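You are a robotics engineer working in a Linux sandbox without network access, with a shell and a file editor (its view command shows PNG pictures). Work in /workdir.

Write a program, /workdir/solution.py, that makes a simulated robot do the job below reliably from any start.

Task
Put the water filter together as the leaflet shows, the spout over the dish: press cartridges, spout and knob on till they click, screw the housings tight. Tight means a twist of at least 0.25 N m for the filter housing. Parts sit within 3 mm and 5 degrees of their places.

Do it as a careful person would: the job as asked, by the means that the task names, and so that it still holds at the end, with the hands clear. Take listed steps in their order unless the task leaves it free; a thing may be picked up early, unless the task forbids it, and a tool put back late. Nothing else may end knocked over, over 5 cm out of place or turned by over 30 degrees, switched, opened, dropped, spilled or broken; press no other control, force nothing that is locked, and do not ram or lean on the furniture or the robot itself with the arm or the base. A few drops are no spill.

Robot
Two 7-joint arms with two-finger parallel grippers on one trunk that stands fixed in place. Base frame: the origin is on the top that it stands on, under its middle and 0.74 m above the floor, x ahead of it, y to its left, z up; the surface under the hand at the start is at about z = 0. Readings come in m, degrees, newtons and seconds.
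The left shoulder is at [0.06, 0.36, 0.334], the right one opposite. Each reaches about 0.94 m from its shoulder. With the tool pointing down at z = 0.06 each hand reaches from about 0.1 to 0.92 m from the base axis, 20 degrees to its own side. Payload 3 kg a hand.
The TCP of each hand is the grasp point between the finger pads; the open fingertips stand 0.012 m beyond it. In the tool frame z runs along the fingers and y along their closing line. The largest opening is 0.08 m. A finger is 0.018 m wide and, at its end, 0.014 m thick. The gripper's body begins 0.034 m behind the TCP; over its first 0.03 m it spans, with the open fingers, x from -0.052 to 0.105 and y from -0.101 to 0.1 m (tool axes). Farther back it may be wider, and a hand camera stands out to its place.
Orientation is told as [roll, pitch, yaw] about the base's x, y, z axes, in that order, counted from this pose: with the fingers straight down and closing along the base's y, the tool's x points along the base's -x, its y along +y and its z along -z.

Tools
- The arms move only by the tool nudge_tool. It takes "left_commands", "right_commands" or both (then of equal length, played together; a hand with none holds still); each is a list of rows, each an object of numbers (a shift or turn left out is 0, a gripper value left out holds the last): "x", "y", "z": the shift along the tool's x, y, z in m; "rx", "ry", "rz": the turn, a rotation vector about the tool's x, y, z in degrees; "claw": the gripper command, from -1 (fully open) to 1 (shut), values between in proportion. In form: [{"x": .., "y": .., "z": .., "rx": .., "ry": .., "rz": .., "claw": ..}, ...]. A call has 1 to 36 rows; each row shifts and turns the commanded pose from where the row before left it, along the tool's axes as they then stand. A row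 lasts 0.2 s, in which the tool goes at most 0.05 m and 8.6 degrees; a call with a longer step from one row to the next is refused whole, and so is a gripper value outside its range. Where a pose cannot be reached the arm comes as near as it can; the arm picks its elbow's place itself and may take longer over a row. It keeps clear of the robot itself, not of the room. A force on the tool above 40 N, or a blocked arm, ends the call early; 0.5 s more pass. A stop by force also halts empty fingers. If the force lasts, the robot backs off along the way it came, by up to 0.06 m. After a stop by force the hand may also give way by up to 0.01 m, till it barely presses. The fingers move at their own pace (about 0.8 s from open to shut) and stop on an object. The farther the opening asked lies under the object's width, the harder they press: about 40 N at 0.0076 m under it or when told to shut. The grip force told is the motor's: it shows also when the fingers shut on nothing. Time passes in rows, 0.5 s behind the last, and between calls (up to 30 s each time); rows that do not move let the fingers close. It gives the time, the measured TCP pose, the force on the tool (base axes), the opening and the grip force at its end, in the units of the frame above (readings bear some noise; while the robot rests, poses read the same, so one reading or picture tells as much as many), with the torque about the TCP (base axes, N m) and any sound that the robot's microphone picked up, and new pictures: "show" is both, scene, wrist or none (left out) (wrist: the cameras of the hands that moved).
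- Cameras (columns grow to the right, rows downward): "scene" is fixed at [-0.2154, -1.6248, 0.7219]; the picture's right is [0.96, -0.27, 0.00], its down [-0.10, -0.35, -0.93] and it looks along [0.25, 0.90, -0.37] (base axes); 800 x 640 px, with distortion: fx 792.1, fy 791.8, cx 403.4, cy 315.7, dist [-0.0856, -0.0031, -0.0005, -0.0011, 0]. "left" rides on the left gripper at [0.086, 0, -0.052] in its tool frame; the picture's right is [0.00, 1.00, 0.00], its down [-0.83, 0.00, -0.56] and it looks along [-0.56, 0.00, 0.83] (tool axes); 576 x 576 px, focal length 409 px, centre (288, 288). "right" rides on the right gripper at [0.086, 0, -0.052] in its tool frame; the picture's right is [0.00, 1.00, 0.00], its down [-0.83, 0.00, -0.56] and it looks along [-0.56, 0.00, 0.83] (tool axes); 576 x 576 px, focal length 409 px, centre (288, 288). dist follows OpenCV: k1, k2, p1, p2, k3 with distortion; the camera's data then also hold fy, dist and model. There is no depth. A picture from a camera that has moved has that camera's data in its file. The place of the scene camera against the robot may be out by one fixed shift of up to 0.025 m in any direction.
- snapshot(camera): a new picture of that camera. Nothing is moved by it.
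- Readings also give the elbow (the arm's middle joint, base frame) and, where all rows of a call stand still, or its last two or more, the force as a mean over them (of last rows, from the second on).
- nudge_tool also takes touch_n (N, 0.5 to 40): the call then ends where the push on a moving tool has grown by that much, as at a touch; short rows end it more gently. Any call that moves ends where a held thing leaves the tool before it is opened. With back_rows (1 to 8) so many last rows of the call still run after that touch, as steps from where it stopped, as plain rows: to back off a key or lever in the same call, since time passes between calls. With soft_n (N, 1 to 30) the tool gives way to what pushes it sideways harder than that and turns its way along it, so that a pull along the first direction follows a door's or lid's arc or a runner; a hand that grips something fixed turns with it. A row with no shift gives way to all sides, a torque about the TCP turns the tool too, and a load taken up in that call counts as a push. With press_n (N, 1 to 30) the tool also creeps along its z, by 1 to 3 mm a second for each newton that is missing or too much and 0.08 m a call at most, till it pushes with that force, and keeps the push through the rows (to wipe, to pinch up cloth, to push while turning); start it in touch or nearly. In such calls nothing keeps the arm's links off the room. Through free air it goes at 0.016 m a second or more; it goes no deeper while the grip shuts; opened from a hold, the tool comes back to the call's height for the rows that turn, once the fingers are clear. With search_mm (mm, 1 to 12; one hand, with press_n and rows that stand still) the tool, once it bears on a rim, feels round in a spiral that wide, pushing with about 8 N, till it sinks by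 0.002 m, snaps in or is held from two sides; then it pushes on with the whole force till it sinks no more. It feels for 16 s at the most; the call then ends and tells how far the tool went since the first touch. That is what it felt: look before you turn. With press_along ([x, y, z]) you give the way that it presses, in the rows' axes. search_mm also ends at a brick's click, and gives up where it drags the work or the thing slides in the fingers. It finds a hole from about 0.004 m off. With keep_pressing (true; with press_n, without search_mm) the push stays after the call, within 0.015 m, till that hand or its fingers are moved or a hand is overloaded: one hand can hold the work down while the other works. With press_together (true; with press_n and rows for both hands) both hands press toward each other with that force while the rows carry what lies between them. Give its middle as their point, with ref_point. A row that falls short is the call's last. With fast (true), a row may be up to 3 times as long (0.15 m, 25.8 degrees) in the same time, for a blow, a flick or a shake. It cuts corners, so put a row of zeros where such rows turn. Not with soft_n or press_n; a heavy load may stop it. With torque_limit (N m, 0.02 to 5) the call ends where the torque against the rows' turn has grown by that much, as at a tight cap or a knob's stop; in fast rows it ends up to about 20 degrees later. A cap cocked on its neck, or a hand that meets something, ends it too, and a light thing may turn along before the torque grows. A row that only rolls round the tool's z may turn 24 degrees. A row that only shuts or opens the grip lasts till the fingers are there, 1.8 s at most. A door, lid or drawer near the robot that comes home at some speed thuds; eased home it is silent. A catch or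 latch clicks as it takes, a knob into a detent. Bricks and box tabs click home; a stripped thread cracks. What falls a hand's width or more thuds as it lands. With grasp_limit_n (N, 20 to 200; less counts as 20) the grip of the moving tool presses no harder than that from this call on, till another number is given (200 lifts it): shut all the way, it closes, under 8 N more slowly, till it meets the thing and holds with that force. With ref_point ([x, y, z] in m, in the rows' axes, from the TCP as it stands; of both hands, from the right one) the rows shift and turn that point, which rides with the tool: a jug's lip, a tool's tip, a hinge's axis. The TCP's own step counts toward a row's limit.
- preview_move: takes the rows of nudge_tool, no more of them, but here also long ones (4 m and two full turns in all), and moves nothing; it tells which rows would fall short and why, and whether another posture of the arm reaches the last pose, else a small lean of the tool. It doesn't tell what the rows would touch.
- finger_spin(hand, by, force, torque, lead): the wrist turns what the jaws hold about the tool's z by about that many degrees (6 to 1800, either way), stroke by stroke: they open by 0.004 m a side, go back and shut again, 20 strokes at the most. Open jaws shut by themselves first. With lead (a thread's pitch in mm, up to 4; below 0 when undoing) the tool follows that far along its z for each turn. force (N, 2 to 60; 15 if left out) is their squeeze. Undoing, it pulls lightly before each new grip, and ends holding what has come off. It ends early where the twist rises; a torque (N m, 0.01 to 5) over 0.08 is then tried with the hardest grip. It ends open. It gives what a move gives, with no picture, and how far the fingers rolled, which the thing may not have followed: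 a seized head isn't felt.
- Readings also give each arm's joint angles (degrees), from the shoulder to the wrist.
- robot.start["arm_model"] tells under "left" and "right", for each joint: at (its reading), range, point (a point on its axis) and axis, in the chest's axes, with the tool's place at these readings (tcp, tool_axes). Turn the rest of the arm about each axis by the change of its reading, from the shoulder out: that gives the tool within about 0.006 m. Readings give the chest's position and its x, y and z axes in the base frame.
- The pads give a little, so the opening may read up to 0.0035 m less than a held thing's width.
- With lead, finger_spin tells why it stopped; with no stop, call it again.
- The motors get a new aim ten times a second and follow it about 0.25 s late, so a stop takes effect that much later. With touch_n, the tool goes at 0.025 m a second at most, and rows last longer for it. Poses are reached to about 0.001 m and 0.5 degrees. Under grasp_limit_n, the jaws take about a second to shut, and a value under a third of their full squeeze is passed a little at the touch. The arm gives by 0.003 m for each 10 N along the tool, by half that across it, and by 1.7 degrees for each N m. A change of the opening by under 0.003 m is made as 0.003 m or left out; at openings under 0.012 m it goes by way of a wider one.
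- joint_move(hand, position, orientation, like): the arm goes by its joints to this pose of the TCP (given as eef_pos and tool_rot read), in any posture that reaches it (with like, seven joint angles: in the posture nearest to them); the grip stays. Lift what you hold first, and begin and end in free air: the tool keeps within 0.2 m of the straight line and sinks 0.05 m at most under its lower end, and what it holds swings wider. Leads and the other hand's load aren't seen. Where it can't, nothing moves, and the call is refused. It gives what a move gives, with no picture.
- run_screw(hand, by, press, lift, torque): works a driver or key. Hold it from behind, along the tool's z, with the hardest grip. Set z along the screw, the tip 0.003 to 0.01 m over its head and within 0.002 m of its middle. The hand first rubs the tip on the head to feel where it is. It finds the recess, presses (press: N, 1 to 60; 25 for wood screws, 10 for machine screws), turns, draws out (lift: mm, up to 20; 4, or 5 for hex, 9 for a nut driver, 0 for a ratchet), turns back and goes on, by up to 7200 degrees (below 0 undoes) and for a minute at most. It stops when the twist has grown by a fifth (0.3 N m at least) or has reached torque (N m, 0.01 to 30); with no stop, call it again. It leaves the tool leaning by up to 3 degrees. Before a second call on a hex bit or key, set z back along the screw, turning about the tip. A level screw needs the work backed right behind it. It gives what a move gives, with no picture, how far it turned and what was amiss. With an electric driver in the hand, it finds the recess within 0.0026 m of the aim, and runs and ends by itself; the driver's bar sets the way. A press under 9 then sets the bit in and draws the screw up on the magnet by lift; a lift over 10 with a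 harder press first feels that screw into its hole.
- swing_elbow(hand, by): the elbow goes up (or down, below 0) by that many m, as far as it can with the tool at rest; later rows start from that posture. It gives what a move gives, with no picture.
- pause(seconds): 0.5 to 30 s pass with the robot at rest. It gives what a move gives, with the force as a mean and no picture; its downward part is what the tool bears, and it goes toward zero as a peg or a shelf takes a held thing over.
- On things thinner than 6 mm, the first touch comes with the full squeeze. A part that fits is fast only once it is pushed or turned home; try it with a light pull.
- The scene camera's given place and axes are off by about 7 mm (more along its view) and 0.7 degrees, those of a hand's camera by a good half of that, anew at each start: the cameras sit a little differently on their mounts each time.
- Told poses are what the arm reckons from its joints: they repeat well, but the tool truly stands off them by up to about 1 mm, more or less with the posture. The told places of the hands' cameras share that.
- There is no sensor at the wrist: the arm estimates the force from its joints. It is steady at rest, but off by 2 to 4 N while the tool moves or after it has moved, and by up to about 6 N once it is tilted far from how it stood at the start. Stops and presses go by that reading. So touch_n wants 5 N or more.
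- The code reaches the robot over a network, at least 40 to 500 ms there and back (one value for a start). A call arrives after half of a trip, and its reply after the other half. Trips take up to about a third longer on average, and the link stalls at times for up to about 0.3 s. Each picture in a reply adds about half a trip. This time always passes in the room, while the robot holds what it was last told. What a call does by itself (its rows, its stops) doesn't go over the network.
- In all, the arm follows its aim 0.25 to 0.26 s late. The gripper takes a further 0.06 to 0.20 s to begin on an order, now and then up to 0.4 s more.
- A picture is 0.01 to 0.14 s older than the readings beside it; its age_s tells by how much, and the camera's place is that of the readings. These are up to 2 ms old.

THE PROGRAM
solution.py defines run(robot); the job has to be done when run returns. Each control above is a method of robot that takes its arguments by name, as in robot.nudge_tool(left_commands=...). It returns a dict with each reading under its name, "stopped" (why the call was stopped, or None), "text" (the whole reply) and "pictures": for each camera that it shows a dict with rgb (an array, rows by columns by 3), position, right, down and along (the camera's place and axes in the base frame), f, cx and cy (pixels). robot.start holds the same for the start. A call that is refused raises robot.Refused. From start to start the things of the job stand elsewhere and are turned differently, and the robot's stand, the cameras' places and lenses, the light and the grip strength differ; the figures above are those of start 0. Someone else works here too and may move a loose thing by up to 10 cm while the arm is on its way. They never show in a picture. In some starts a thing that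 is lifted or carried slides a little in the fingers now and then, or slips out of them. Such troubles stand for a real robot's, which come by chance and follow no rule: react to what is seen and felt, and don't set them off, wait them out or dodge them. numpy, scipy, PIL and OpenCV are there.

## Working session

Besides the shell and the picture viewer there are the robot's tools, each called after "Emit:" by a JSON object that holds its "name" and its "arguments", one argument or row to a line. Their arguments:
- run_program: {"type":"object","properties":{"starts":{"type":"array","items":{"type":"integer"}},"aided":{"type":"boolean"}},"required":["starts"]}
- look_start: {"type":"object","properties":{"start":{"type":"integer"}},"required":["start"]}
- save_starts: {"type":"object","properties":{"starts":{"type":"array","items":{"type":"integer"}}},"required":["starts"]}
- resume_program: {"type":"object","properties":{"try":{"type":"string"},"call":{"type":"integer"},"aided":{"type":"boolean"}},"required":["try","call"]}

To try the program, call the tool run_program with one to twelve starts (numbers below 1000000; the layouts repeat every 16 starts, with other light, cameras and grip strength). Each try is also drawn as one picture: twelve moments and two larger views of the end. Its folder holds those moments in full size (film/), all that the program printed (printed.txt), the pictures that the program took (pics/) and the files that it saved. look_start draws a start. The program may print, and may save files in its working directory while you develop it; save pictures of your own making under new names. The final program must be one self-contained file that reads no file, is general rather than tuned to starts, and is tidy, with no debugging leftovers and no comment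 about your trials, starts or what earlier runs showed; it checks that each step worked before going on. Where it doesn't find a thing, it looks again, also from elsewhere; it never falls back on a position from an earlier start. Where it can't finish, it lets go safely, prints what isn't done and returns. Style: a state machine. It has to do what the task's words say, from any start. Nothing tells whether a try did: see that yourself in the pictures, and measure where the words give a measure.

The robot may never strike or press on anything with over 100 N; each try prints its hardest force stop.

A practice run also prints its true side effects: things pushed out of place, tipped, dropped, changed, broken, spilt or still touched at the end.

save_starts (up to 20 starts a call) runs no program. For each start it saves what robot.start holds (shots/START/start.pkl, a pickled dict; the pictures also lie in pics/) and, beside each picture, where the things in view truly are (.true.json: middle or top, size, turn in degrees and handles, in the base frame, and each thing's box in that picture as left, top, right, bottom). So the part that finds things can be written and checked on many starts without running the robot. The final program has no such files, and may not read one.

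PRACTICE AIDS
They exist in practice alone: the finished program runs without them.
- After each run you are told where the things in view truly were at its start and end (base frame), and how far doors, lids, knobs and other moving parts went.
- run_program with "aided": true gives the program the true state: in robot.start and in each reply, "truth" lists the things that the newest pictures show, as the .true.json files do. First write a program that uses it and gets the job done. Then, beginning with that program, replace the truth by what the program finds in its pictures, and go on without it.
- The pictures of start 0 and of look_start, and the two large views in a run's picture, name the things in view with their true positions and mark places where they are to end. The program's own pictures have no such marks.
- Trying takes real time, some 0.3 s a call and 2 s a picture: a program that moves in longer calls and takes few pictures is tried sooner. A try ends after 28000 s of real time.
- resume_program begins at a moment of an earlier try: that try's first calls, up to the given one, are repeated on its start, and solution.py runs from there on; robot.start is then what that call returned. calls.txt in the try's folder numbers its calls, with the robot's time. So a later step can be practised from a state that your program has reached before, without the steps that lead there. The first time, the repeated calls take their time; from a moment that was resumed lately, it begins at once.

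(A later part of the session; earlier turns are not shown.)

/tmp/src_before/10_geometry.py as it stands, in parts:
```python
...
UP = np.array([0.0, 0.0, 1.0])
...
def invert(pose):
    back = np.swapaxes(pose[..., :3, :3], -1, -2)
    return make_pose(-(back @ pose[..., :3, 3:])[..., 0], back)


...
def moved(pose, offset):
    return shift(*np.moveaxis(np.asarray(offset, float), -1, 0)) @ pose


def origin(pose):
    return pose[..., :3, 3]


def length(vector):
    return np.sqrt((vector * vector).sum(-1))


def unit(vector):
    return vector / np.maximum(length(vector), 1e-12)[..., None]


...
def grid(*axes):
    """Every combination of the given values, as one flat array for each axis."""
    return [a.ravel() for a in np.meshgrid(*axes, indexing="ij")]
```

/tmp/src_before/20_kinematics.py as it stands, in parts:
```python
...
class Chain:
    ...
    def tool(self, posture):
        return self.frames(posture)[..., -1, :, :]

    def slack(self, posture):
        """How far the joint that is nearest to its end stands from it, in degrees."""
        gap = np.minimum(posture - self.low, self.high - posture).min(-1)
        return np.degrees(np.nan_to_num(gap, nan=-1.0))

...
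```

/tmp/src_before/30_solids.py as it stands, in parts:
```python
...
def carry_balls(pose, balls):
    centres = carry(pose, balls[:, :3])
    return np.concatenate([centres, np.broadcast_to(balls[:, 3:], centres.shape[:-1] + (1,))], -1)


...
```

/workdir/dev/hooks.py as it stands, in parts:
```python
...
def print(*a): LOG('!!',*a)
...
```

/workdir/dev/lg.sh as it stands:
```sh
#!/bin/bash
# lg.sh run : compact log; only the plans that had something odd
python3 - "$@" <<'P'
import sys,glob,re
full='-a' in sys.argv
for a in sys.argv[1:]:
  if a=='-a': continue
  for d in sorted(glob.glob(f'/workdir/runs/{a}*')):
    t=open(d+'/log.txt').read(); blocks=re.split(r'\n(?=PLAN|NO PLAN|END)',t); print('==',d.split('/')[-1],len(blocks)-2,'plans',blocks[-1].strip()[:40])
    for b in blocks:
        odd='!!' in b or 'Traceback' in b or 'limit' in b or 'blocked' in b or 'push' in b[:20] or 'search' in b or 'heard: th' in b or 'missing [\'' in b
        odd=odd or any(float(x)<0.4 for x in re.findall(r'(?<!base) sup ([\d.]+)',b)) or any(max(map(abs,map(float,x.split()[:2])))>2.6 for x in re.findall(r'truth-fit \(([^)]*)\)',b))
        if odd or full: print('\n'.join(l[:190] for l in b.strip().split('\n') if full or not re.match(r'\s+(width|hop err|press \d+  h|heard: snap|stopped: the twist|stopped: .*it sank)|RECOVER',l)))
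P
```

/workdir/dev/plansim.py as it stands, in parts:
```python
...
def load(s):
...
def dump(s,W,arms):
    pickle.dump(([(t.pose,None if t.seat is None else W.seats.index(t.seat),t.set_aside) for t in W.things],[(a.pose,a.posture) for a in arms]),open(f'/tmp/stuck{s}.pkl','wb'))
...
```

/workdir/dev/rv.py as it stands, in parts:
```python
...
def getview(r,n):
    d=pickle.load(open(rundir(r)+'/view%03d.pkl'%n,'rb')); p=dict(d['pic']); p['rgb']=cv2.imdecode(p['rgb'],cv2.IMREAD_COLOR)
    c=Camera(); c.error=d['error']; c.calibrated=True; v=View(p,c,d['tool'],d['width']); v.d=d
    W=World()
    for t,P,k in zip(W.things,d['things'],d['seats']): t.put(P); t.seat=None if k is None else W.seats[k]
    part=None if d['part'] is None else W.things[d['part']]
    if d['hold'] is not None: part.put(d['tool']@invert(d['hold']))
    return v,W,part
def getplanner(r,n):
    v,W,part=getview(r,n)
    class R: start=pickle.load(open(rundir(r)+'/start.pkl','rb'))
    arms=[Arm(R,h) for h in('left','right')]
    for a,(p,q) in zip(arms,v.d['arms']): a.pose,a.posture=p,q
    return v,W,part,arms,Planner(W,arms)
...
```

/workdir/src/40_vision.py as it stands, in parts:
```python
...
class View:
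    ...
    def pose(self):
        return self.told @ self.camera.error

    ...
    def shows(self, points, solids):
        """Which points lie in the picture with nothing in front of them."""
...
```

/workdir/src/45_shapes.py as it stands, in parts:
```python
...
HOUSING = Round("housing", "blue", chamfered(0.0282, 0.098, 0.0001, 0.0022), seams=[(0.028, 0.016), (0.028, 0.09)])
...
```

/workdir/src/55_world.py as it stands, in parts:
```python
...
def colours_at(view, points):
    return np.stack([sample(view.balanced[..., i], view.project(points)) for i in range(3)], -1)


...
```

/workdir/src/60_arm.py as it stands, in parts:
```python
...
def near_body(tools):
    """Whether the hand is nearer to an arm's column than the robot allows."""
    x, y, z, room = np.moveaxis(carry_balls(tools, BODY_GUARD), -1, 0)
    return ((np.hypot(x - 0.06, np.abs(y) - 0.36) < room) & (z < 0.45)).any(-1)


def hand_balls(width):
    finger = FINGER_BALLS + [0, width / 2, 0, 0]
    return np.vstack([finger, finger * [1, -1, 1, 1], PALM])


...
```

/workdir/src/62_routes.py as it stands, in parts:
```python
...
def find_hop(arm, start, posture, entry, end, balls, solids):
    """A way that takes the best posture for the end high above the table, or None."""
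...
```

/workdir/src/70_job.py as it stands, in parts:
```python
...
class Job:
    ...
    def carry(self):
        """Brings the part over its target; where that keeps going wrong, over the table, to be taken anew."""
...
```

```bash
cd /workdir && sed -i "s/odd='!!' in b or/odd='!!' in b or 'REVIEW' in b or/" dev/lg.sh; bash dev/lg.sh 026_start1 | cut -c1-170
```

```text
== 026_start1 20 plans END clock 1053 real 1062
PLAN 131s left seal ring at [0.292 0.124 0.004] grip z16 tilt 0 -> seat
   v21 appro d(0.1 -0.5 0.0) turn 0 sup 1.00 truth-fit (-0.1 0.7 -0.0)
   v22 fit seal  d(-0.3 -0.3 -0.2) rot[0 0 0] sup 0.98 truth-fit (0.9 0.1 -0.2)
!! INJECT drop seal ring
!! Setback: left the tool
   (v23 in align)
LOOK_AGAIN
PLAN 307s left white cartridge at [0.392 0.49  0.042] grip z52 tilt 0 -> seat
   v37 appro d(-0.9 -1.0 0.0) turn 0 sup 0.68 truth-fit (-1.0 0.7 0.5)
   v38 fit white d(1.2 -0.1 -0.4) rot[ 0 -2  0] sup 0.96 truth-fit (0.1 0.2 0.4)
!! INJECT drop cart
!! Setback: left the tool
   (v39 in align)
   v40 fit white d(0.4 -0.1 9.6) rot[0 0 0] sup 0.79 truth-fit (0.3 -0.7 -1.2)
   feel off (0.3 -0.2 14.2)
   v41 seatfit check white d(0.1 -0.3 1.4) turn 1.5 s 0.92
PLAN 512s left black cartridge at [0.41  0.53  0.042] grip z52 tilt 0 -> seat
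   v57 appro d(-0.4 0.3 0.0) turn 0 sup 0.82 truth-fit (-0.7 0.1 0.5)
   stopped: stopped in row 7 (left hand): the force on the tool passed its limit at 40 N (the readings are from after the stop); the commanded pose is now the measured on
   v58 fit black d(0.9 -0.2 -1.0) rot[ 0 -1  0] sup 0.84 truth-fit (-0.1 0.6 -0.3)
   feel off (0.6 -0.3 12.9)
   v59 seatfit check black d(0.8 -1.0 0.5) turn 0.3 s 0.75
PLAN 578s left housing at [0.41  0.35  0.049] grip z92 tilt 0 -> seat
   v63 appro d(-0.3 -1.0 -0.0) turn 0 sup 0.85 truth-fit (-0.2 0.1 -0.0)
   orient housi 0.00
   v64 fit housi d(-0.4 0.5 -0.9) rot[0 0 0] sup 0.69 truth-fit (-0.7 0.3 -0.2)
!! INJECT drop housing
!! Setback: left the tool
   (v65 in align)
LOOK_AGAIN
   v66 seatfit look_again housi d(0.1 -0.1 0.9) turn 0.0 s 0.83
PLAN 629s right housing at [0.418 0.17  0.095] grip z92 tilt 0 -> seat
   v69 appro d(0.0 -0.3 -0.0) turn 0 sup 0.78 truth-fit (-0.3 0.4 0.2)
   orient housi 0.00
   stopped: stopped in row 3 (right hand): the force on the tool passed its limit at 40 N (the readings are from after the stop); the commanded pose is now the measured o
!! Setback: stopped in row 3 (right hand): the force on the tool passed its limit at 40 N (the readings are from after the stop); the commanded pose is now the measured o
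   (v70 in grasp)
   v71 fit housi d(-1.1 -0.2 1.5) rot[0 0 0] sup 0.88 truth-fit (-0.1 0.1 -0.1)
   feel off (0.2 0.0 9.5)
   screwed (1100, 0.5) True h -0.6 ['fingers rolled: 915.0']
   v72 seatfit check housi d(-0.4 -0.2 -0.8) turn 0.1 s 0.88
PLAN 731s left housing at [0.231 0.337 0.028] grip z82 tilt 48 -> up
   v73 appro d(0.8 0.1 0.0) turn 0 sup 0.90 truth-fit (-0.6 0.2 -0.2)
!! Setback: it found no way there; nothing moved
   (v74 in carry)
!! Setback: it found no way there; nothing moved
   (v75 in carry)
!! Setback: it found no way there; nothing moved
   (v76 in carry)
!! Setback: it found no way there; nothing moved
   (v77 in carry)
!! Setback: it found no way there; nothing moved
   (v78 in carry)
!! Setback: it found no way there; nothing moved
   (v79 in carry)
!! Setback: it found no way there; nothing moved
   (v80 in carry)
!! Setback: it found no way there; nothing moved
   (v81 in carry)
!! Setback: it found no way there; nothing moved
   (v82 in carry)
!! Setback: it found no way there; nothing moved
   (v83 in carry)
!! Setback: it found no way there; nothing moved
   (v84 in carry)
!! Setback: it found no way there; nothing moved
   (v85 in carry)
!! Setback: it found no way there; nothing moved
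   (v86 in carry)
!! Setback: it found no way there; nothing moved
   (v87 in carry)
   v88 fit housi d(1.3 -0.5 -0.5) rot[0 1 0] sup 0.87 truth-fit (-0.4 1.8 -0.6)
   feel off (-0.1 -0.3 6.5)
   v89 check d(-0.9 0.0 0.0) turn 0 sup 0.80 truth-fit (-0.1 1.0 -0.0)
PLAN 916s left housing at [0.54  0.433 0.028] grip z82 tilt 60 -> up
   v93 appro d(0.0 0.0 0.0) turn 0 sup 0.00 truth-fit (55.9 -54.4 -0.2)
!! Setback: the housing isn't where it was
   (v94 in approach)
LOOK_AGAIN
PLAN 939s left housing at [0.604 0.376 0.028] grip z82 tilt 60 -> up
   v98 appro d(1.0 -0.6 0.0) turn 0 sup 0.49 truth-fit (-9.4 3.4 -0.2)
   orient housi 0.00
   v99 fit housi d(-1.4 -0.4 -0.8) rot[0 0 0] sup 0.05 truth-fit (-1.5 0.1 9.5)
   feel off (0.3 -0.1 0.2)
   v100 check d(1.0 0.2 0.0) turn 0 sup 0.53 truth-fit (-2.0 -0.2 -0.0)
PLAN 973s left housing at [0.491 0.37  0.049] grip z92 tilt 0 -> seat
   v101 appro d(-1.1 -0.9 0.0) turn 0 sup 0.55 truth-fit (-0.9 0.7 -0.0)
   orient housi 0.00
   v102 fit housi d(-0.5 -0.3 -1.7) rot[0 0 0] sup 0.66 truth-fit (-0.6 0.6 -1.3)
   feel off (1.1 0.1 53.8)
   press 10 {'search_mm': 4} h 78.8  touch: [0.0001, 0.0003, 0.0]
!! Setback: the housing doesn't go onto its seat
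   (v103 in fit)
   v104 fit housi d(0.9 -0.1 -0.1) rot[0 1 0] sup 0.69 truth-fit (-0.7 0.5 -1.1)
   feel off (-0.0 -0.7 53.9)
   press 10 {'search_mm': 4} h 79.0  touch: [-0.0002, 0.0008, 0.0]
!! Setback: the housing doesn't go onto its seat
   (v105 in fit)
LEAVE
   feel off (0.1 0.0 206.9)
!! Not done: a housing isn't fitted.
!! Not done: a dish isn't fitted.
!! Not done: a spout isn't fitted.
!! Not done: a knob isn't fitted.
```

```bash
cd /workdir && python3 dev/rv.py 026_start1 98 99 100 101 102 63; sed -n 30,200p src/62_routes.py
```

```text
    forward = np.maximum(0.0, 0.18 - length(wrist + aside))[..., None] * [1, 0, 0]
    return moved(raised(pose, level), aside + 2 * forward)


def heading_and_lean(pose):
    rotation = Rotation.from_matrix((pose @ TOOL_DOWN)[:3, :3])
    heading = 2 * math.atan2(*rotation.as_quat()[2:])
    return heading, (Rotation.from_rotvec(-heading * UP) * rotation).as_rotvec()


def arc(start, end, centre, swing, count):
    """Poses that go round the centre while the tool's heading changes by the swing."""
    share = np.linspace(0, 1, count + 1)[1:]
    first, last = (complex(*(origin(pose) - centre)[:2]) for pose in (start, end))
    flat = (abs(first) + share * (abs(last) - abs(first))) * np.exp(1j * (np.angle(first) + share * np.angle(last / first)))
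    (heading, lean), (_, last_lean) = heading_and_lean(start), heading_and_lean(end)
    leans = make_pose(np.zeros((count, 3)), Rotation.from_rotvec(lean + share[:, None] * (last_lean - lean)).as_matrix())
    return (shift(centre[0] + flat.real, centre[1] + flat.imag, start[2, 3] + share * (end[2, 3] - start[2, 3]))
            @ spin(2, heading + share * swing) @ leans @ TOOL_DOWN)


def straight(start, end, count):
    return moved(start, np.linspace(0, 1, count + 1)[1:, None] * (origin(end) - origin(start)))


def thinned(start, poses):
    """As few of the poses as the longest rows allow."""
    kept = [start]
    for pose, following in zip(poses, poses[1:]):
        if length(origin(following) - origin(kept[-1])) > 0.046 or length(turn_between(kept[-1], following)) > 0.14:
            kept.append(pose)
    return polyline(kept + [poses[-1]], 0.047, 8.2)


def follow_clear(arm, posture, paths, balls, solids, margins, wanted=-1.0):
    """Follows each path from the posture.

    Returns the postures and a cost: infinite where the arm leaves its range or comes
    nearer to the solids than the margins, else growing as it comes nearer than is wanted.
    """
    postures = arm.chain.follow(np.broadcast_to(posture, paths.shape[:-3] + (7,)), paths)
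    slack = arm.chain.slack(postures).min(-1)
    good = (slack > min(3.0, arm.chain.slack(np.asarray(posture)).min() - 1)) & (postures[..., 3].max(-1) < -0.5)
    good &= ~near_body(paths[:, 2:]).any(-1)
    costs = np.full(len(paths), np.inf)
    if good.any():
        gaps = clearance(solids, carry_balls(paths[good], balls)).min(-1)
        link_gaps = clearance(solids, arm.link_balls(postures[good])).min(-1)
        clear = (gaps > margins) & (link_gaps > np.minimum(link_gaps[:, :1] - 0.005, 0))
        costs[good] = np.where(clear, 60 * np.maximum(wanted - np.minimum(gaps, link_gaps), 0), np.inf).sum(-1)
    return postures, costs


def find_route(arm, start, posture, entry, end, balls, solids):
    """A way from the start to the entry from which the arm can go on straight to the end, or None."""
    swing = wrap(heading_and_lean(entry)[0] - heading_and_lean(start)[0])
    first_gap = clearance(solids, carry_balls(start, balls)).min()
    lowest = min(start[2, 3], entry[2, 3])
    levels = [level for level in LEVELS if level == 0 or level > lowest]
    for swing in (swing, swing - math.copysign(2 * np.pi, swing)):
        count = 3 + math.ceil(max(abs(swing) / 0.12, length(origin(entry) - origin(start)) / 0.025,
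                                  length(turn_between(start, entry)) / 0.1))
        tops = [(in_the_open(start, level), in_the_open(entry, level)) for level in levels]
        paths = np.stack([np.concatenate([
            straight(start, leaving, 7), arc(leaving, coming, arm.chain.shoulder, swing, count),
            straight(coming, entry, 7), straight(entry, end, 3), straight(end, backed(end, RETREAT), 2)]) for leaving, coming in tops])
        margins = np.repeat([min(first_gap, 0) - 0.002, 0.002, 0, -1], [7, count, 7, 5])
        postures, costs = follow_clear(arm, posture, paths, balls, solids, margins, np.repeat([-1, 0.02, -1], [7, count, 12]))
        costs += arm.chain.strain(postures[:, -5:]).max(1) + 2 * np.array(levels) + 0.15 * abs(swing)
        best = costs.argmin()
        if np.isfinite(costs[best]):
            corners = [start, *paths[best, [6, 6 + count]]]
            legs = [thinned(corner, leg) for corner, leg in zip(corners, np.split(paths[best, :-5], [7, 7 + count]))]
            return Route([np.concatenate(legs)], postures[best, -3], costs[best])
    return None


def find_hop(arm, start, posture, entry, end, balls, solids):
    """A way that takes the best posture for the end high above the table, or None."""
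    leaving, coming = in_the_open(start, LEVELS[-1]), in_the_open(entry, LEVELS[-1])
    first_gap = clearance(solids, carry_balls(start, balls)).min()
    if follow_clear(arm, posture, straight(start, leaving, 10)[None], balls, solids, min(first_gap, 0) - 0.002)[1][0]:
        return None
    postures = arm.chain.solve(end)
    clear = clearance(solids, arm.link_balls(np.nan_to_num(postures))).min(-1) > 0
    strains = np.where(clear, arm.chain.strain(postures), np.inf)
    best = np.argsort(strains)[:min(8, np.isfinite(strains).sum())]
    if not len(best):
        return None
    back = np.concatenate([[end, backed(end, RETREAT), end], straight(end, entry, 3), straight(entry, coming, 10)])
    tops, blocked = follow_clear(arm, postures[best], np.stack([back] * len(best)), balls, solids, np.repeat([-1, 0], [6, 10]))
    if blocked.all():
        return None
    i = blocked.argmin()
    return Route([line(start, leaving, 0.045), line(coming, entry, 0.045)], postures[best[i]], strains[best[i]] + 2.0, tops[i, -1])
```

View /workdir/v/a.png

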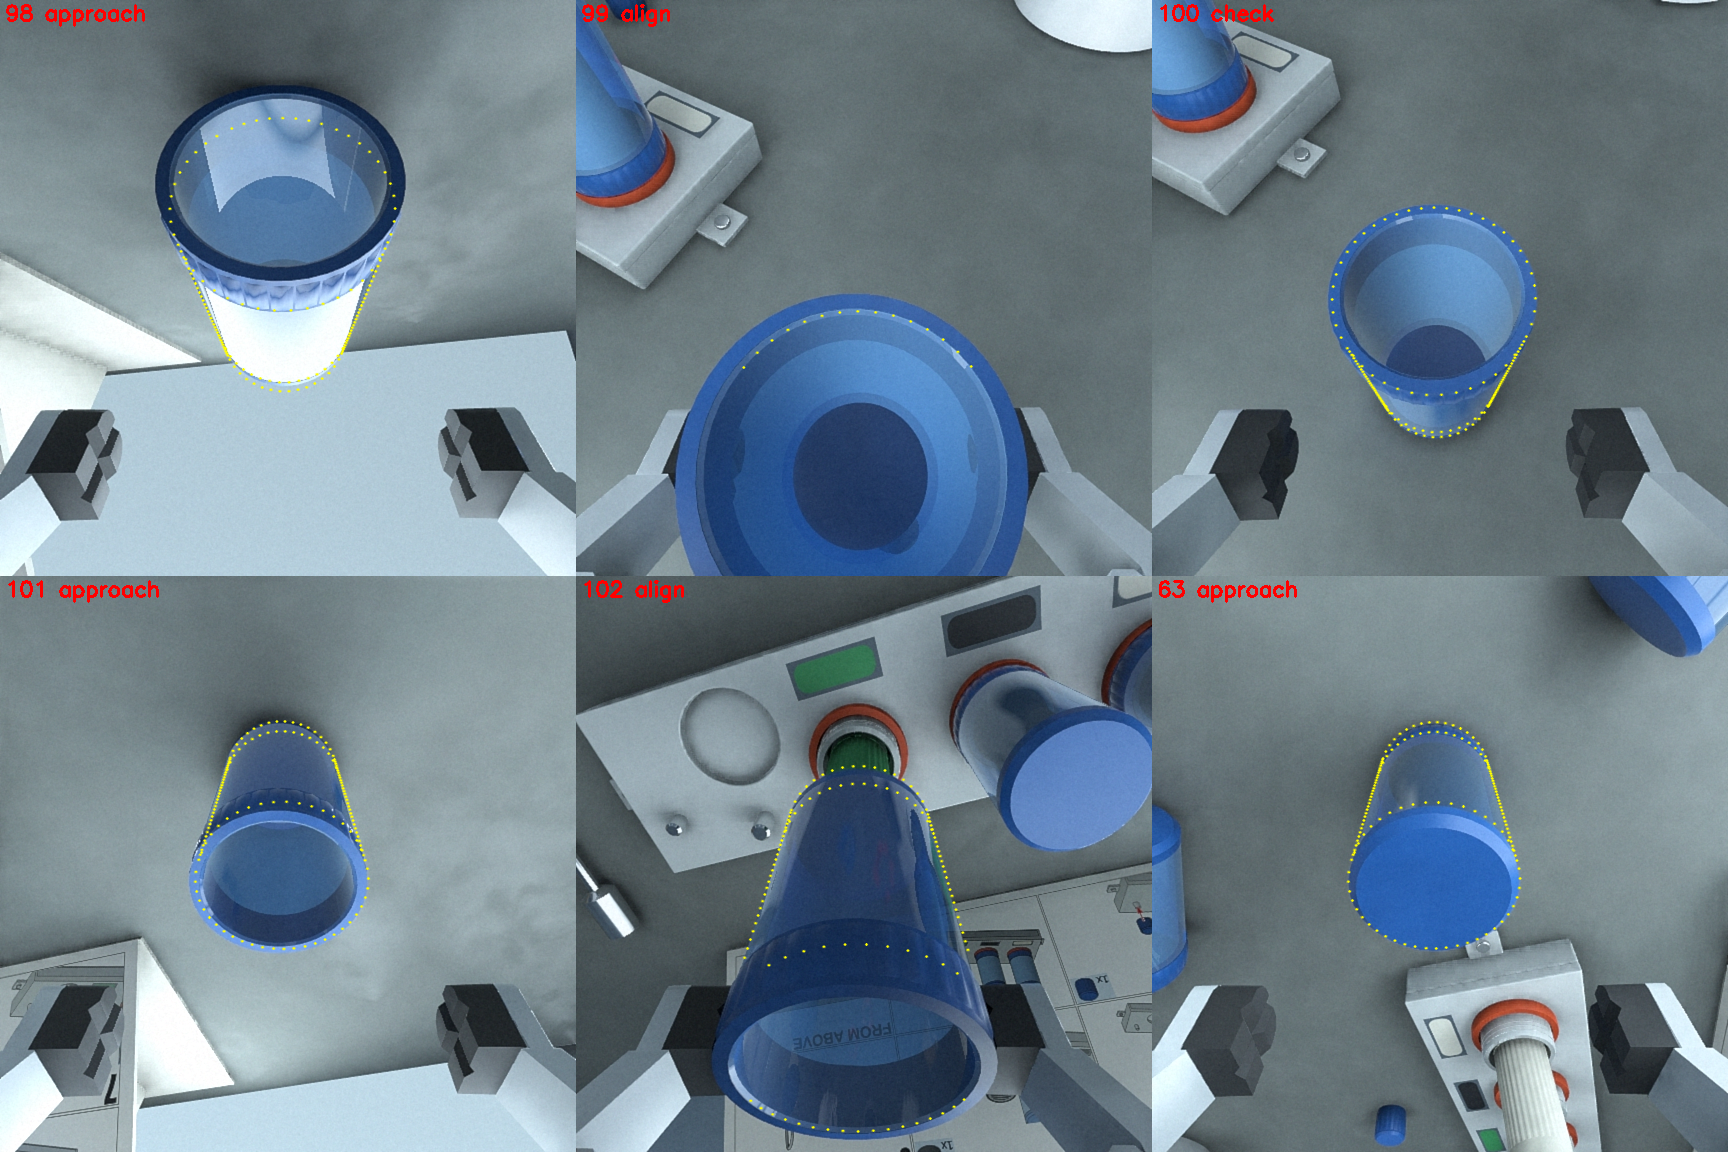

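```bash
cd /workdir && bash dev/lg.sh 026_start7 | grep -v "^   (v\|orient housi 0.00" | cut -c1-150; grep -h seatfit runs/026_start7/log.txt | grep check
```

```text
== 026_start7 32 plans END clock 1732 real 1584
PLAN 126s left seal ring at [ 0.509 -0.092  0.004] grip z16 tilt 0 -> seat
   v21 appro d(-0.7 0.4 0.0) turn 0 sup 0.94 truth-fit (-0.1 -1.1 -0.0)
   v22 fit seal  d(-0.5 -0.7 -0.2) rot[0 0 0] sup 0.96 truth-fit (0.0 -0.7 -0.4)
!! INJECT drop seal ring
!! Setback: left the tool
LOOK_AGAIN
PLAN 282s left black cartridge at [0.47  0.37  0.042] grip z52 tilt 0 -> seat
   v37 appro d(-0.5 -0.4 -0.0) turn 0 sup 0.87 truth-fit (0.2 0.2 0.5)
   v38 fit black d(0.7 -0.3 -0.8) rot[ 0 -1  0] sup 0.87 truth-fit (0.2 0.7 -0.6)
!! INJECT drop cart
!! Setback: left the tool
   v40 fit black d(0.3 -0.0 -4.4) rot[ 0 -1  0] sup 0.91 truth-fit (0.2 0.5 -16.4)
   feel off (0.1 0.0 2.6)
   press 10 {'search_mm': 4} h 20.9  touch: [0.0, -0.001, -0.0065]
   v41 seatfit check black d(-0.1 -1.4 0.3) turn 0.2 s 0.68
PLAN 397s left white cartridge at [0.51  0.35  0.042] grip z52 tilt 0 -> seat
   v48 appro d(-0.5 -0.3 -0.0) turn 0 sup 0.72 truth-fit (0.6 -0.7 0.5)
   v49 fit white d(0.0 -0.4 -0.5) rot[0 0 0] sup 0.86 truth-fit (0.5 0.2 -0.7)
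   feel off (-0.1 -0.7 12.4)
   stopped: stopped in row 4 (left hand): the force on the tool passed its limit at 40 N (the readings are from after the stop); the commanded pose is
   v50 seatfit check white d(-0.3 -0.9 0.6) turn 0.5 s 0.89
PLAN 432s right green cartridge at [0.194 0.213 0.017] grip z42 tilt 120 -> lie
   v51 appro d(-0.6 -0.5 -0.0) turn 0 sup 0.90 truth-fit (0.7 0.1 -0.1)
   v52 fit green d(-0.6 -0.0 -0.6) rot[0 1 0] sup 0.03 truth-fit (0.4 -0.0 0.5)
   feel off (0.1 -0.5 5.4)
   v53 check d(-2.3 -2.0 -0.0) turn 0 sup 0.57 truth-fit (3.3 -0.4 -0.1)
PLAN 480s right green cartridge at [ 0.568 -0.412  0.017] grip z30 tilt 60 -> up
   v54 appro d(0.0 0.0 0.0) turn 0 sup 0.00 truth-fit (53.3 51.6 -0.1)
!! Setback: the green cartridge isn't where it was
LOOK_AGAIN
PLAN 625s right housing at [0.451 0.251 0.049] grip z92 tilt 0 -> seat
   v68 appro d(0.5 -1.0 -0.0) turn 0 sup 0.84 truth-fit (-0.2 0.1 -0.0)
   v69 fit housi d(-0.3 0.0 -0.5) rot[0 0 0] sup 0.86 truth-fit (-0.1 -1.0 -0.2)
!! INJECT drop housing
!! Setback: left the tool
LOOK_AGAIN
   v71 seatfit look_again housi d(0.0 0.0 -0.1) turn 0.1 s 0.77
PLAN 668s right housing at [0.418 0.07  0.094] grip z92 tilt 0 -> seat
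   v74 appro d(0.3 -0.0 0.0) turn 0 sup 0.82 truth-fit (-0.4 -0.4 1.2)
   stopped: stopped in row 3 (right hand): the force on the tool passed its limit at 40 N (the readings are from after the stop); the commanded pose i
!! Setback: stopped in row 3 (right hand): the force on the tool passed its limit at 40 N (the readings are from after the stop); the commanded pose i
   v76 fit housi d(-1.7 0.1 -0.2) rot[ 0 -1  0] sup 0.76 truth-fit (0.2 0.0 -0.5)
   feel off (-0.2 -0.3 10.2)
   screwed (1100, 0.5) True h -0.2 ['fingers rolled: 884.0']
   v77 seatfit check housi d(0.2 -0.0 -0.6) turn 0.1 s 0.87
PLAN 1097s right dish at [ 0.27  -0.415  0.01 ] grip z24 tilt 32 -> seat
   v96 appro d(-0.1 -0.3 -0.0) turn 0 sup 0.67 truth-fit (0.1 0.1 -0.0)
   v97 fit dish d(2.3 -0.6 -2.1) rot[ 0 -6  0] sup 0.62 truth-fit (0.9 -1.3 -2.9)
   v97 fit dish d(0.2 0.2 -0.3) rot[-1  0  1] sup 0.89 truth-fit (-0.4 -0.6 -0.3)
!! INJECT drop dish
!! Setback: left the tool
LOOK_AGAIN
PLAN 1148s right dish at [ 0.389 -0.172  0.04 ] grip z24 tilt 20 -> seat
   v102 appro d(0.9 -1.8 -0.0) turn 0 sup 0.30 truth-fit (-1.3 1.7 -8.0)
   stopped: stopped in row 2 (right hand): the force on the tool passed its limit at 44 N (the readings are from after the stop); the commanded pose i
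!! Setback: the dish isn't in the fingers
LOOK_AGAIN
PLAN 1232s right spout at [ 0.466 -0.286  0.014] grip z54 tilt 80 -> up
   v110 appro d(0.0 -0.1 -0.0) turn 0 sup 0.62 truth-fit (-1.6 0.4 0.2)
   v111 fit spout d(0.8 0.2 0.6) rot[0 2 1] sup 0.54 truth-fit (0.8 -1.7 0.3)
   feel off (0.2 -0.2 6.1)
   v112 check d(1.4 -0.1 0.0) turn 0 sup 0.06 truth-fit (13.5 -61.2 -9.2)
!! Setback: the spout isn't where it was put
LOOK_AGAIN
PLAN 1292s left spout at [ 0.439 -0.272  0.079] grip z125 tilt 0 -> seat
   v116 appro d(-1.8 1.3 0.0) turn 0 sup 0.08 truth-fit (-37.5 -79.5 -64.5)
!! Setback: the spout isn't where it was
LOOK_AGAIN
SURVEY
   heard: thud
SURVEYED ['white', 'black', 'green'] missing [] base (410.2 -69.6 0.0) ['(1.3 0.3 10.2)', '(0.5 -3.4 1.0)']
NO PLAN
!! Setback: there is no way to the spout
SURVEY
SURVEYED ['white', 'black', 'green'] missing [] base (410.2 -69.6 0.0) ['(1.3 0.3 10.2)', '(0.5 -3.4 1.0)']
PLAN 1517s right spout at [0.254 0.034 0.075] grip z125 tilt 0 -> seat
   v153 appro d(0.1 2.0 0.0) turn 0 sup 0.69 truth-fit (-0.5 -0.2 -0.2)
   v154 fit spout d(0.9 0.0 -2.5) rot[1 1 0] sup 0.59 truth-fit (-0.2 0.1 -1.8)
!! INJECT drop spout
!! Setback: left the tool
   v156 fit spout d(-2.6 -0.1 -3.0) rot[ 0 -1  0] sup 0.59 truth-fit (1.2 -0.2 -25.7)
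   feel off (0.6 0.4 28.9)
   press 10 {'search_mm': 4} h 26.1  touch: [0.0003, -0.0009, -0.0006]
   v157 seatfit check spout d(0.3 0.1 0.1) turn 1.2 s 0.67
PLAN 1589s left knob at [ 0.332 -0.097  0.013] grip z19 tilt 10 -> seat
   v158 appro d(0.4 -1.1 0.0) turn 0 sup 0.65 truth-fit (-0.7 0.7 -0.0)
   v159 fit knob d(0.6 -0.0 -0.0) rot[ 0 -1  0] sup 0.73 truth-fit (0.4 -0.3 -0.2)
   v159 fit base d(0.8 -0.8 0.5) rot[0 0 0] sup 0.86 
!! INJECT drop knob
!! Setback: left the tool
LOOK_AGAIN
   v161 seatfit look_again knob d(0.1 0.1 -3.7) turn 0.4 s 0.81
PLAN 1655s right knob at [ 0.43  -0.227  0.044] grip z19 tilt 10 -> seat
   v164 appro d(-0.5 0.7 0.0) turn 0 sup 0.80 truth-fit (0.0 -1.3 -0.1)
   v165 fit knob d(0.7 -0.5 -0.7) rot[ 0 -1  0] sup 0.76 truth-fit (-0.2 -0.7 -0.1)
   feel off (0.8 0.0 13.9)
   press 10 {'search_mm': 4} h 1.5  touch: [-0.0005, 0.0002, -0.0103]
   v166 seatfit check knob d(0.1 -0.4 0.8) turn 0.2 s 0.73
   v167 seatfit review seal  d(0.5 -0.4 1.6) turn 0.4 s 0.66
   v167 seatfit review seal  d(0.6 1.0 -0.5) turn 0.3 s 0.57
   v167 seatfit review seal  d(-0.4 0.9 0.7) turn 0.0 s 0.77
   v167 seatfit review housi d(0.0 0.2 -0.6) turn 0.1 s 0.81
   v167 seatfit review housi d(0.2 0.1 -0.0) turn 0.0 s 0.78
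   v167 seatfit review housi d(0.1 1.0 -0.9) turn 0.1 s 0.95
   v167 seatfit review knob d(-0.0 0.1 -0.6) turn 0.5 s 0.78
   v167 seatfit review white d(0.0 0.0 0.0) turn 0.0 s 0.00
   v167 seatfit review black d(0.0 0.0 0.0) turn 0.0 s 0.00
   v167 seatfit review green d(0.0 0.0 0.0) turn 0.0 s 0.00
   v167 seatfit review dish d(0.1 0.2 0.4) turn 0.3 s 0.87
   v167 seatfit review spout d(-0.2 -0.1 -0.2) turn 0.6 s 0.68
LEAVE
   v41 seatfit check black d(-0.1 -1.4 0.3) turn 0.2 s 0.68
   v50 seatfit check white d(-0.3 -0.9 0.6) turn 0.5 s 0.89
   v64 seatfit check green d(0.4 0.0 -0.5) turn 1.4 s 0.65
   v77 seatfit check housi d(0.2 -0.0 -0.6) turn 0.1 s 0.87
   v86 seatfit check housi d(-0.5 -0.3 -0.4) turn 0.3 s 0.74
   v95 seatfit check housi d(0.3 -0.1 -0.3) turn 0.3 s 0.81
   v157 seatfit check spout d(0.3 0.1 0.1) turn 1.2 s 0.67
   v166 seatfit check knob d(0.1 -0.4 0.8) turn 0.2 s 0.73
```

```bash
cd /workdir && python3 dev/rv.py 026_start7 110 111 112 113 116 117; python3 - <<'E'
import pickle,glob
last=None
for n in range(110,154):
    d=pickle.load(open('/workdir/runs/026_start7/view%03d.pkl'%n,'rb'))
    s=[(x['centre'],x['tilt']) for x in d['truth'] if x['name']=='spout']
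    if s and s!=last: print(n,d['hand'],d['state'],s,d['tool'][:3,3].round(3)); last=s
E
cat src/20_kinematics.py | sed -n 1,200p | grep -n "def \|\"\"\""
```

```text
110 right approach [([0.464, -0.286, 0.014], 91)] [ 0.487 -0.264  0.076]
111 right align [([0.569, -0.316, 0.111], 2)] [ 0.592 -0.311  0.089]
112 right check [([0.582, -0.377, 0.066], 39)] [ 0.604 -0.36   0.064]
113 right look_again [([0.561, -0.353, 0.289], 14)] [ 0.587 -0.35   0.344]
114 right look_again [([0.598, -0.305, 0.29], 18)] [ 0.587 -0.281  0.344]
115 right look_again [([0.621, -0.298, 0.287], 13)] [ 0.607 -0.316  0.344]
116 left approach [([0.226, -0.723, 0.402], 14)] [ 0.42  -0.268  0.19 ]
117 left approach [([0.232, -0.721, 0.4], 8)] [ 0.42  -0.268  0.19 ]
118 left look_again [([0.228, -0.72, 0.401], 12)] [ 0.474 -0.252  0.348]
119 right look_again [([0.383, -0.286, 0.288], 15)] [ 0.399 -0.274  0.345]
120 right look_again [([0.46, -0.244, 0.292], 18)] [ 0.44  -0.231  0.348]
121 left survey [([0.234, -0.718, 0.402], 10)] [0.323 0.638 0.404]
122 left survey [([0.233, -0.717, 0.403], 11)] [0.492 0.361 0.429]
123 left survey [([0.231, -0.719, 0.403], 12)] [0.391 0.218 0.402]
124 left survey [([0.231, -0.721, 0.403], 11)] [0.29  0.043 0.388]
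125 left survey [([0.233, -0.72, 0.402], 10)] [0.421 0.018 0.428]
126 left survey [([0.228, -0.724, 0.403], 14)] [ 0.42  -0.115  0.409]
127 left survey [([0.227, -0.721, 0.403], 15)] [0.432 0.027 0.41 ]
128 right survey [([0.291, -0.665, 0.348], 12)] [ 0.323 -0.639  0.404]
129 right survey [([0.481, -0.407, 0.373], 18)] [ 0.492 -0.359  0.429]
130 right survey [([0.299, -0.169, 0.021], 96)] [ 0.392 -0.218  0.401]
131 right survey [([0.307, -0.161, 0.01], 94)] [ 0.291 -0.043  0.388]
151 left align [([0.252, 0.035, 0.111], 1)] [0.232 0.023 0.125]
152 left check [([0.254, 0.036, 0.075], 0)] [ 0.245 -0.021  0.098]
5:    """Forward and inverse kinematics. Postures are seven joint angles in radians."""
12:    def __init__(self, model, chest):
19:    def posture(self, readings):
22:    def readings(self, posture):
25:    def frames(self, posture):
26:        """The poses of the seven links and of the tool."""
33:    def tool(self, posture):
36:    def slack(self, posture):
37:        """How far the joint that is nearest to its end stands from it, in degrees."""
41:    def strain(self, posture):
42:        """Small for relaxed postures, infinite for those out of range."""
49:    def solve(self, pose, samples=40):
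50:        """Postures that reach the pose, for evenly spaced angles of the last joint (nan where none)."""
73:    def follow(self, posture, poses):
74:        """The postures along a row of poses when the joints move as little as they can (nan where they fail)."""
```

View /workdir/v/a.png

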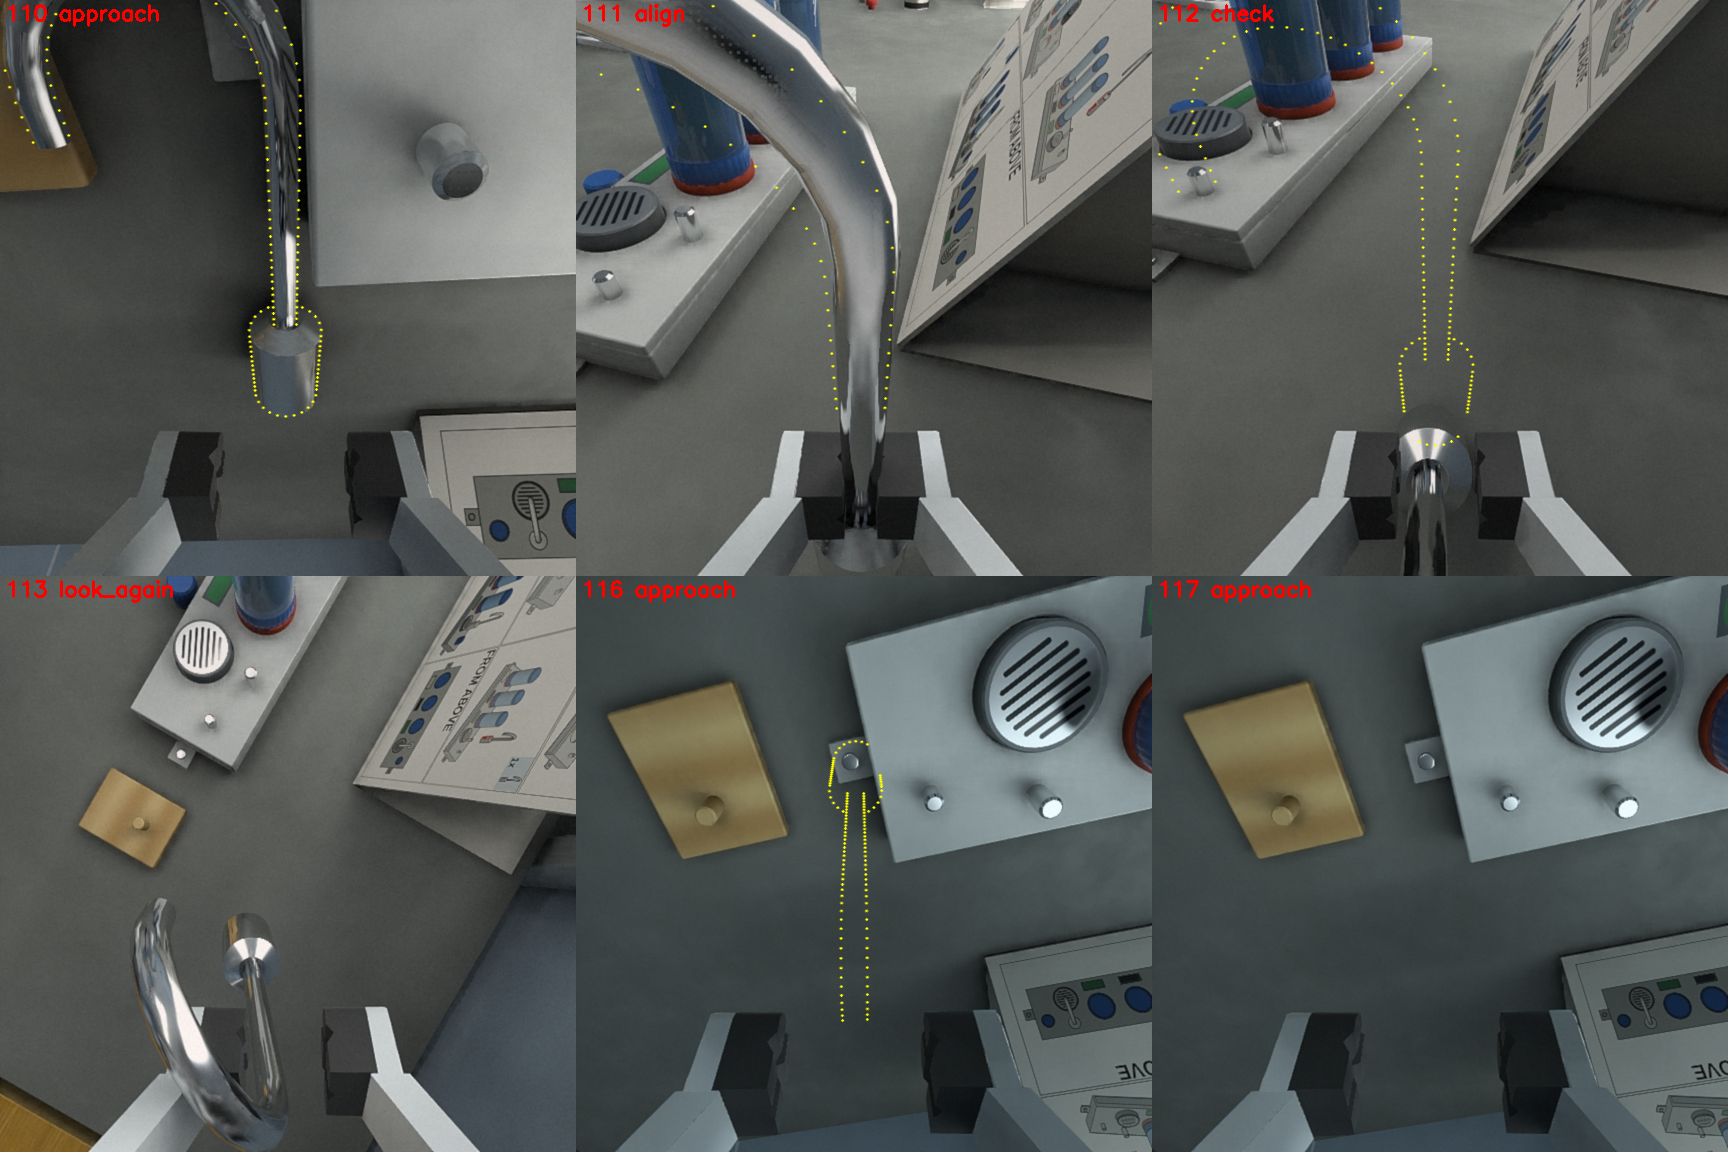

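```bash
cd /workdir && cat > /tmp/t4.py <<'E'
import sys; sys.path.insert(0,'/workdir/dev')
from rv import *
def hopinfo(arm,q0,q1):
    Q=q0+np.linspace(0,1,30)[:,None]*(q1-q0); T=arm.chain.tool(Q); P=origin(T); a,b=P[0],P[-1]
    s=np.clip((P-a)@(b-a)/max((b-a)@(b-a),1e-9),0,1); dev=length(P-a-s[:,None]*(b-a)).max(); sink=min(a[2],b[2])-P[:,2].min()
    return 'dev %.2f sink %.2f body %d dq %s slack %.0f'%(dev,sink,near_body(T).any(),np.degrees(q1-q0).round().astype(int),arm.chain.slack(q1).min())
for r,ns in (('026_start1',range(74,88)),('025_start5',(83,84)),('025_start10',(85,))):
  fails=[]
  for n in ns:
    v,W,part,arms,pl=getplanner(r,n); arm=[a for a in arms if a.hand==v.d['hand']][0]; hold=v.d['hold']; place=v.d['place']
    solids=pl.solids(part); tool=place@hold; w=v.d['width']
    balls=np.vstack([hand_balls(w),carry_balls(invert(hold),part.shape.balls)])
    hov=0.035 if place[2,3]<0.02 else 0.095
    h=find_hop(arm,arm.pose,arm.posture,moved(tool,hov*UP),tool,balls,solids)
    print(r,n,arm.pose[:3,3].round(2),np.degrees(arm.posture).round().astype(int),h and hopinfo(arm,arm.posture,h.hop))
E
python3 /tmp/t4.py; grep -c "hop err" runs/02[356]*/log.txt | tr '\n' ' '; sed -n 1,48p src/20_kinematics.py
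```

```text
026_start1 74 [0.32 0.38 0.43] [-104   46  142 -135  -33   53  -10] dev 0.14 sink 0.13 body 0 dq [ 112  -55 -151   20   31    5  189] slack 29
026_start1 75 [0.32 0.38 0.43] [-104   46  142 -135  -33   53   -9] dev 0.16 sink 0.15 body 0 dq [ 136  -67 -154    6    0   15  151] slack 45
026_start1 76 [0.32 0.38 0.43] [-104   46  142 -135  -33   53   -9] dev 0.13 sink 0.13 body 0 dq [ 125  -55 -141   20   27    5  182] slack 37
026_start1 77 [0.32 0.38 0.43] [-104   46  142 -135  -33   53   -9] dev 0.14 sink 0.14 body 0 dq [ 107  -58 -157   17   47    8  212] slack 7
026_start1 78 [0.32 0.38 0.43] [-104   46  142 -135  -33   53   -9] dev 0.15 sink 0.15 body 0 dq [ 151  -58 -175   18   41    7  209] slack 9
026_start1 79 [0.32 0.38 0.43] [-104   46  142 -135  -33   53   -9] dev 0.18 sink 0.14 body 0 dq [  55  -23 -163   59   32   -4  177] slack 41
026_start1 80 [0.32 0.38 0.43] [-104   46  142 -135  -33   53   -9] dev 0.14 sink 0.14 body 0 dq [ 150  -39 -167   38   41    2  197] slack 22
026_start1 81 [0.32 0.38 0.43] [-104   46  142 -135  -33   53  -10] dev 0.17 sink 0.16 body 0 dq [ 133  -81 -146   -8  -11   30  131] slack 32
026_start1 82 [0.32 0.38 0.43] [-104   46  142 -134  -33   53  -10] dev 0.16 sink 0.15 body 0 dq [  87  -61 -181   16   43    9  215] slack 3
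026_start1 83 [0.32 0.38 0.43] [-104   46  142 -134  -33   53  -10] dev 0.16 sink 0.15 body 0 dq [  65  -51 -169   25   27    4  185] slack 33
026_start1 84 [0.32 0.38 0.43] [-104   46  142 -134  -33   53  -10] dev 0.27 sink 0.26 body 0 dq [ 197  -11 -271   10   73    0  208] slack 11
026_start1 85 [0.32 0.38 0.43] [-104   46  142 -134  -33   53  -10] dev 0.16 sink 0.15 body 0 dq [  65  -53 -178   23   43    7  209] slack 10
026_start1 86 [0.32 0.38 0.43] [-104   46  142 -134  -33   53  -10] dev 0.17 sink 0.15 body 0 dq [  73  -56 -165   19   10    9  165] slack 53
026_start1 87 [0.32 0.38 0.43] [-104   46  142 -134  -33   53  -10] dev 0.25 sink 0.25 body 0 dq [ 196   -8 -241   33   74   -8  194] slack 25
025_start5 83 [0.37 0.51 0.43] [ -99   54  142 -138  -30   91   -4] dev 0.23 sink 0.23 body 0 dq [  47  -85 -121    6   41   12  -92] slack 23
025_start5 84 [0.37 0.51 0.43] [ -99   54  142 -138  -30   91   -4] dev 0.25 sink 0.25 body 0 dq [  99  -85 -162    5   19   12  -42] slack 41
025_start10 85 [ 0.25 -0.12  0.43] [  50  -32   -5 -133    8   81   28] dev 0.01 sink 0.01 body 0 dq [  -5   38   27   28  -20  -40 -217] slack 20
runs/023_start1/log.txt:5 runs/023_start2/log.txt:4 runs/023_start4/log.txt:10 runs/023_start9/log.txt:3 runs/025_start0/log.txt:3 runs/025_start10/log.txt:2 runs/025_start4/log.txt:7 runs/025_start5/log.txt:8 runs/025_start6/log.txt:1 runs/025_start8/log.txt:1 runs/026_start1/log.txt:3 runs/026_start7/log.txt:8 # ---------------------------------------------------------------------------
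# Kinematics of one arm.
# ---------------------------------------------------------------------------
class Chain:
    """Forward and inverse kinematics. Postures are seven joint angles in radians."""

    LINKS = [shift(a) @ turn(0, twist) @ shift(z=d) for a, d, twist in (
        (0, 0, 0), (0, 0, -90), (0, 0.316, 90), (0.0825, 0, 90), (-0.0825, 0.384, -90), (0, 0, 90), (0.088, 0, 90))]
    TOOL = shift(z=0.207) @ turn(2, 180)
    ZERO = np.radians([0, 0, 0, 0, 0, 180, 0])

    def __init__(self, model, chest):
        self.shoulder = np.array(model["point"][0]) + chest
        side = np.sign(model["axis"][0][2])
        self.sign = np.array([side, 1, side, -1, side, -1, side])
        ends = self.posture(np.array(model["range"]).T)
        self.low, self.high = ends.min(0), ends.max(0)

    def posture(self, readings):
        return np.radians(readings) * self.sign + self.ZERO

    def readings(self, posture):
        return np.degrees((posture - self.ZERO) * self.sign)

    def frames(self, posture):
        """The poses of the seven links and of the tool."""
        joints = spin(2, posture)
        frames = [shift(*self.shoulder)]
        for i, link in enumerate(self.LINKS):
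            frames.append(frames[-1] @ link @ joints[..., i, :, :])
        return np.stack(frames[1:] + [frames[-1] @ self.TOOL], -3)

    def tool(self, posture):
        return self.frames(posture)[..., -1, :, :]

    def slack(self, posture):
        """How far the joint that is nearest to its end stands from it, in degrees."""
        gap = np.minimum(posture - self.low, self.high - posture).min(-1)
        return np.degrees(np.nan_to_num(gap, nan=-1.0))

    def strain(self, posture):
        """Small for relaxed postures, infinite for those out of range."""
        share = (2 * posture - self.low - self.high) / (self.high - self.low)
        strain = (share ** 2 * [1, 0.3, 2, 0.2, 1, 0.2, 0.3]).sum(-1)
        strain += 50 * (np.maximum(np.abs(share) - 0.8, 0) ** 2).sum(-1)
        strain += 20 * np.maximum(posture[..., 3] + 0.9, 0) ** 2 + 5 * np.maximum(np.abs(posture[..., 4]) - 1.6, 0) ** 2
        return np.where((self.slack(posture) > 3) & (posture[..., 3] < -0.6), strain, np.inf)
```

```bash
cd /workdir && cat > dev/mouth.py <<'E'
import sys; sys.path.insert(0,'/workdir/dev')
from rv import *
def feats(view,pose,solids,shape=HOUSING):
    eye=carry(invert(pose),origin(view.pose)[None])[0]; head=eye[2]>0
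    x,y=grid(*[np.linspace(-0.8,0.8,17)]*2); k=np.hypot(x,y)<0.81; x,y=x[k],y[k]
    pts=carry(pose,np.stack([x*shape.radius,y*shape.radius,0*x+shape.height*head],-1))
    face=unit(eye-[0,0,shape.height*head])[2]*(1 if head else -1)
    if face<0.35 or not view.shows(pts,solids).all(): return None
    c=np.log(colours_at(view,pts)+10); A=np.stack([x*0+1,x,y,x*x,x*y,y*y],-1)
    res=c-A@np.linalg.lstsq(A,c,rcond=None)[0]
    return head,face,length(eye-shape.middle),np.sqrt((res**2).mean()),np.median(np.abs(res).mean(1))
out=[]
for d in sorted(glob.glob('/workdir/runs/02[3-9]*')):
  r=d.split('/')[-1]
  for f in sorted(glob.glob(d+'/view*.pkl')):
    D=pickle.load(open(f,'rb'))
    if not D['truth'] or D['things'][0] is None or D['state']=='survey' and 0: continue
    n=int(f[-7:-4])
    if not any(P is not None for P in D['things'][6:9]): continue
    v,W,part=getview(r,n)
    for h in W.things[6:9]:
        if h.pose is None or h is part and D['hold'] is not None: continue
        t=min((t for t in D['truth']),key=lambda t: length(np.array(t['centre'])-h.middle))
        if 'housing' not in t['name'] or length(np.array(t['centre'])-h.middle)>0.005: continue
        F=feats(v,h.pose,W.solids(h))
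        if F: out.append((r,n,h is part,t['tilt'])+F)
pickle.dump(out,open('/tmp/mouth.pkl','wb'))
for head in (True,False):
  for lo,hi in((0.35,0.5),(0.5,1.1)):
    X=np.array([o[-2:] for o in out if o[4]==head and lo<o[5]<=hi]); print('head' if head else 'foot',lo,len(X),'rms',np.percentile(X[:,0],[0,2,10,50,90,98,100]).round(3),'med',np.percentile(X[:,1],[0,2,10,50,90,98,100]).round(3))
print([ (o[0][-8:],o[1],round(o[-2],3),round(o[-1],3)) for o in out if o[4] and o[-1]>0.015 and o[5]>0.5][:40])
print([ (o[0][-8:],o[1],round(o[-2],3),round(o[-1],3)) for o in out if not o[4] and o[-1]<0.025 and o[5]>0.5][:40])
E
python3 dev/mouth.py 2>&1 | sed 's/np.float64//g'
```

```text
head 0.35 18 rms [0.014 0.015 0.018 0.021 0.027 0.087 0.118] med [0.009 0.009 0.01  0.013 0.016 0.048 0.064]
head 0.5 313 rms [0.004 0.004 0.005 0.009 0.019 0.029 0.109] med [0.002 0.003 0.003 0.006 0.012 0.017 0.055]
foot 0.35 7 rms [0.057 0.063 0.09  0.122 0.165 0.177 0.18 ] med [0.035 0.039 0.056 0.074 0.122 0.138 0.142]
foot 0.5 33 rms [0.056 0.06  0.068 0.092 0.195 0.21  0.212] med [0.028 0.029 0.034 0.061 0.132 0.156 0.192]
[('3_start2', 16, (0.037), (0.018)), ('3_start2', 18, (0.029), (0.019)), ('3_start2', 67, (0.022), (0.015)), ('3_start2', 69, (0.025), (0.017)), ('_start10', 30, (0.045), (0.02)), ('5_start4', 41, (0.098), (0.023)), ('5_start6', 79, (0.024), (0.016)), ('5_start6', 82, (0.024), (0.016)), ('6_start1', 35, (0.022), (0.015)), ('6_start1', 91, (0.03), (0.017)), ('6_start1', 100, (0.109), (0.055)), ('6_start1', 101, (0.095), (0.049))]
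[]
```

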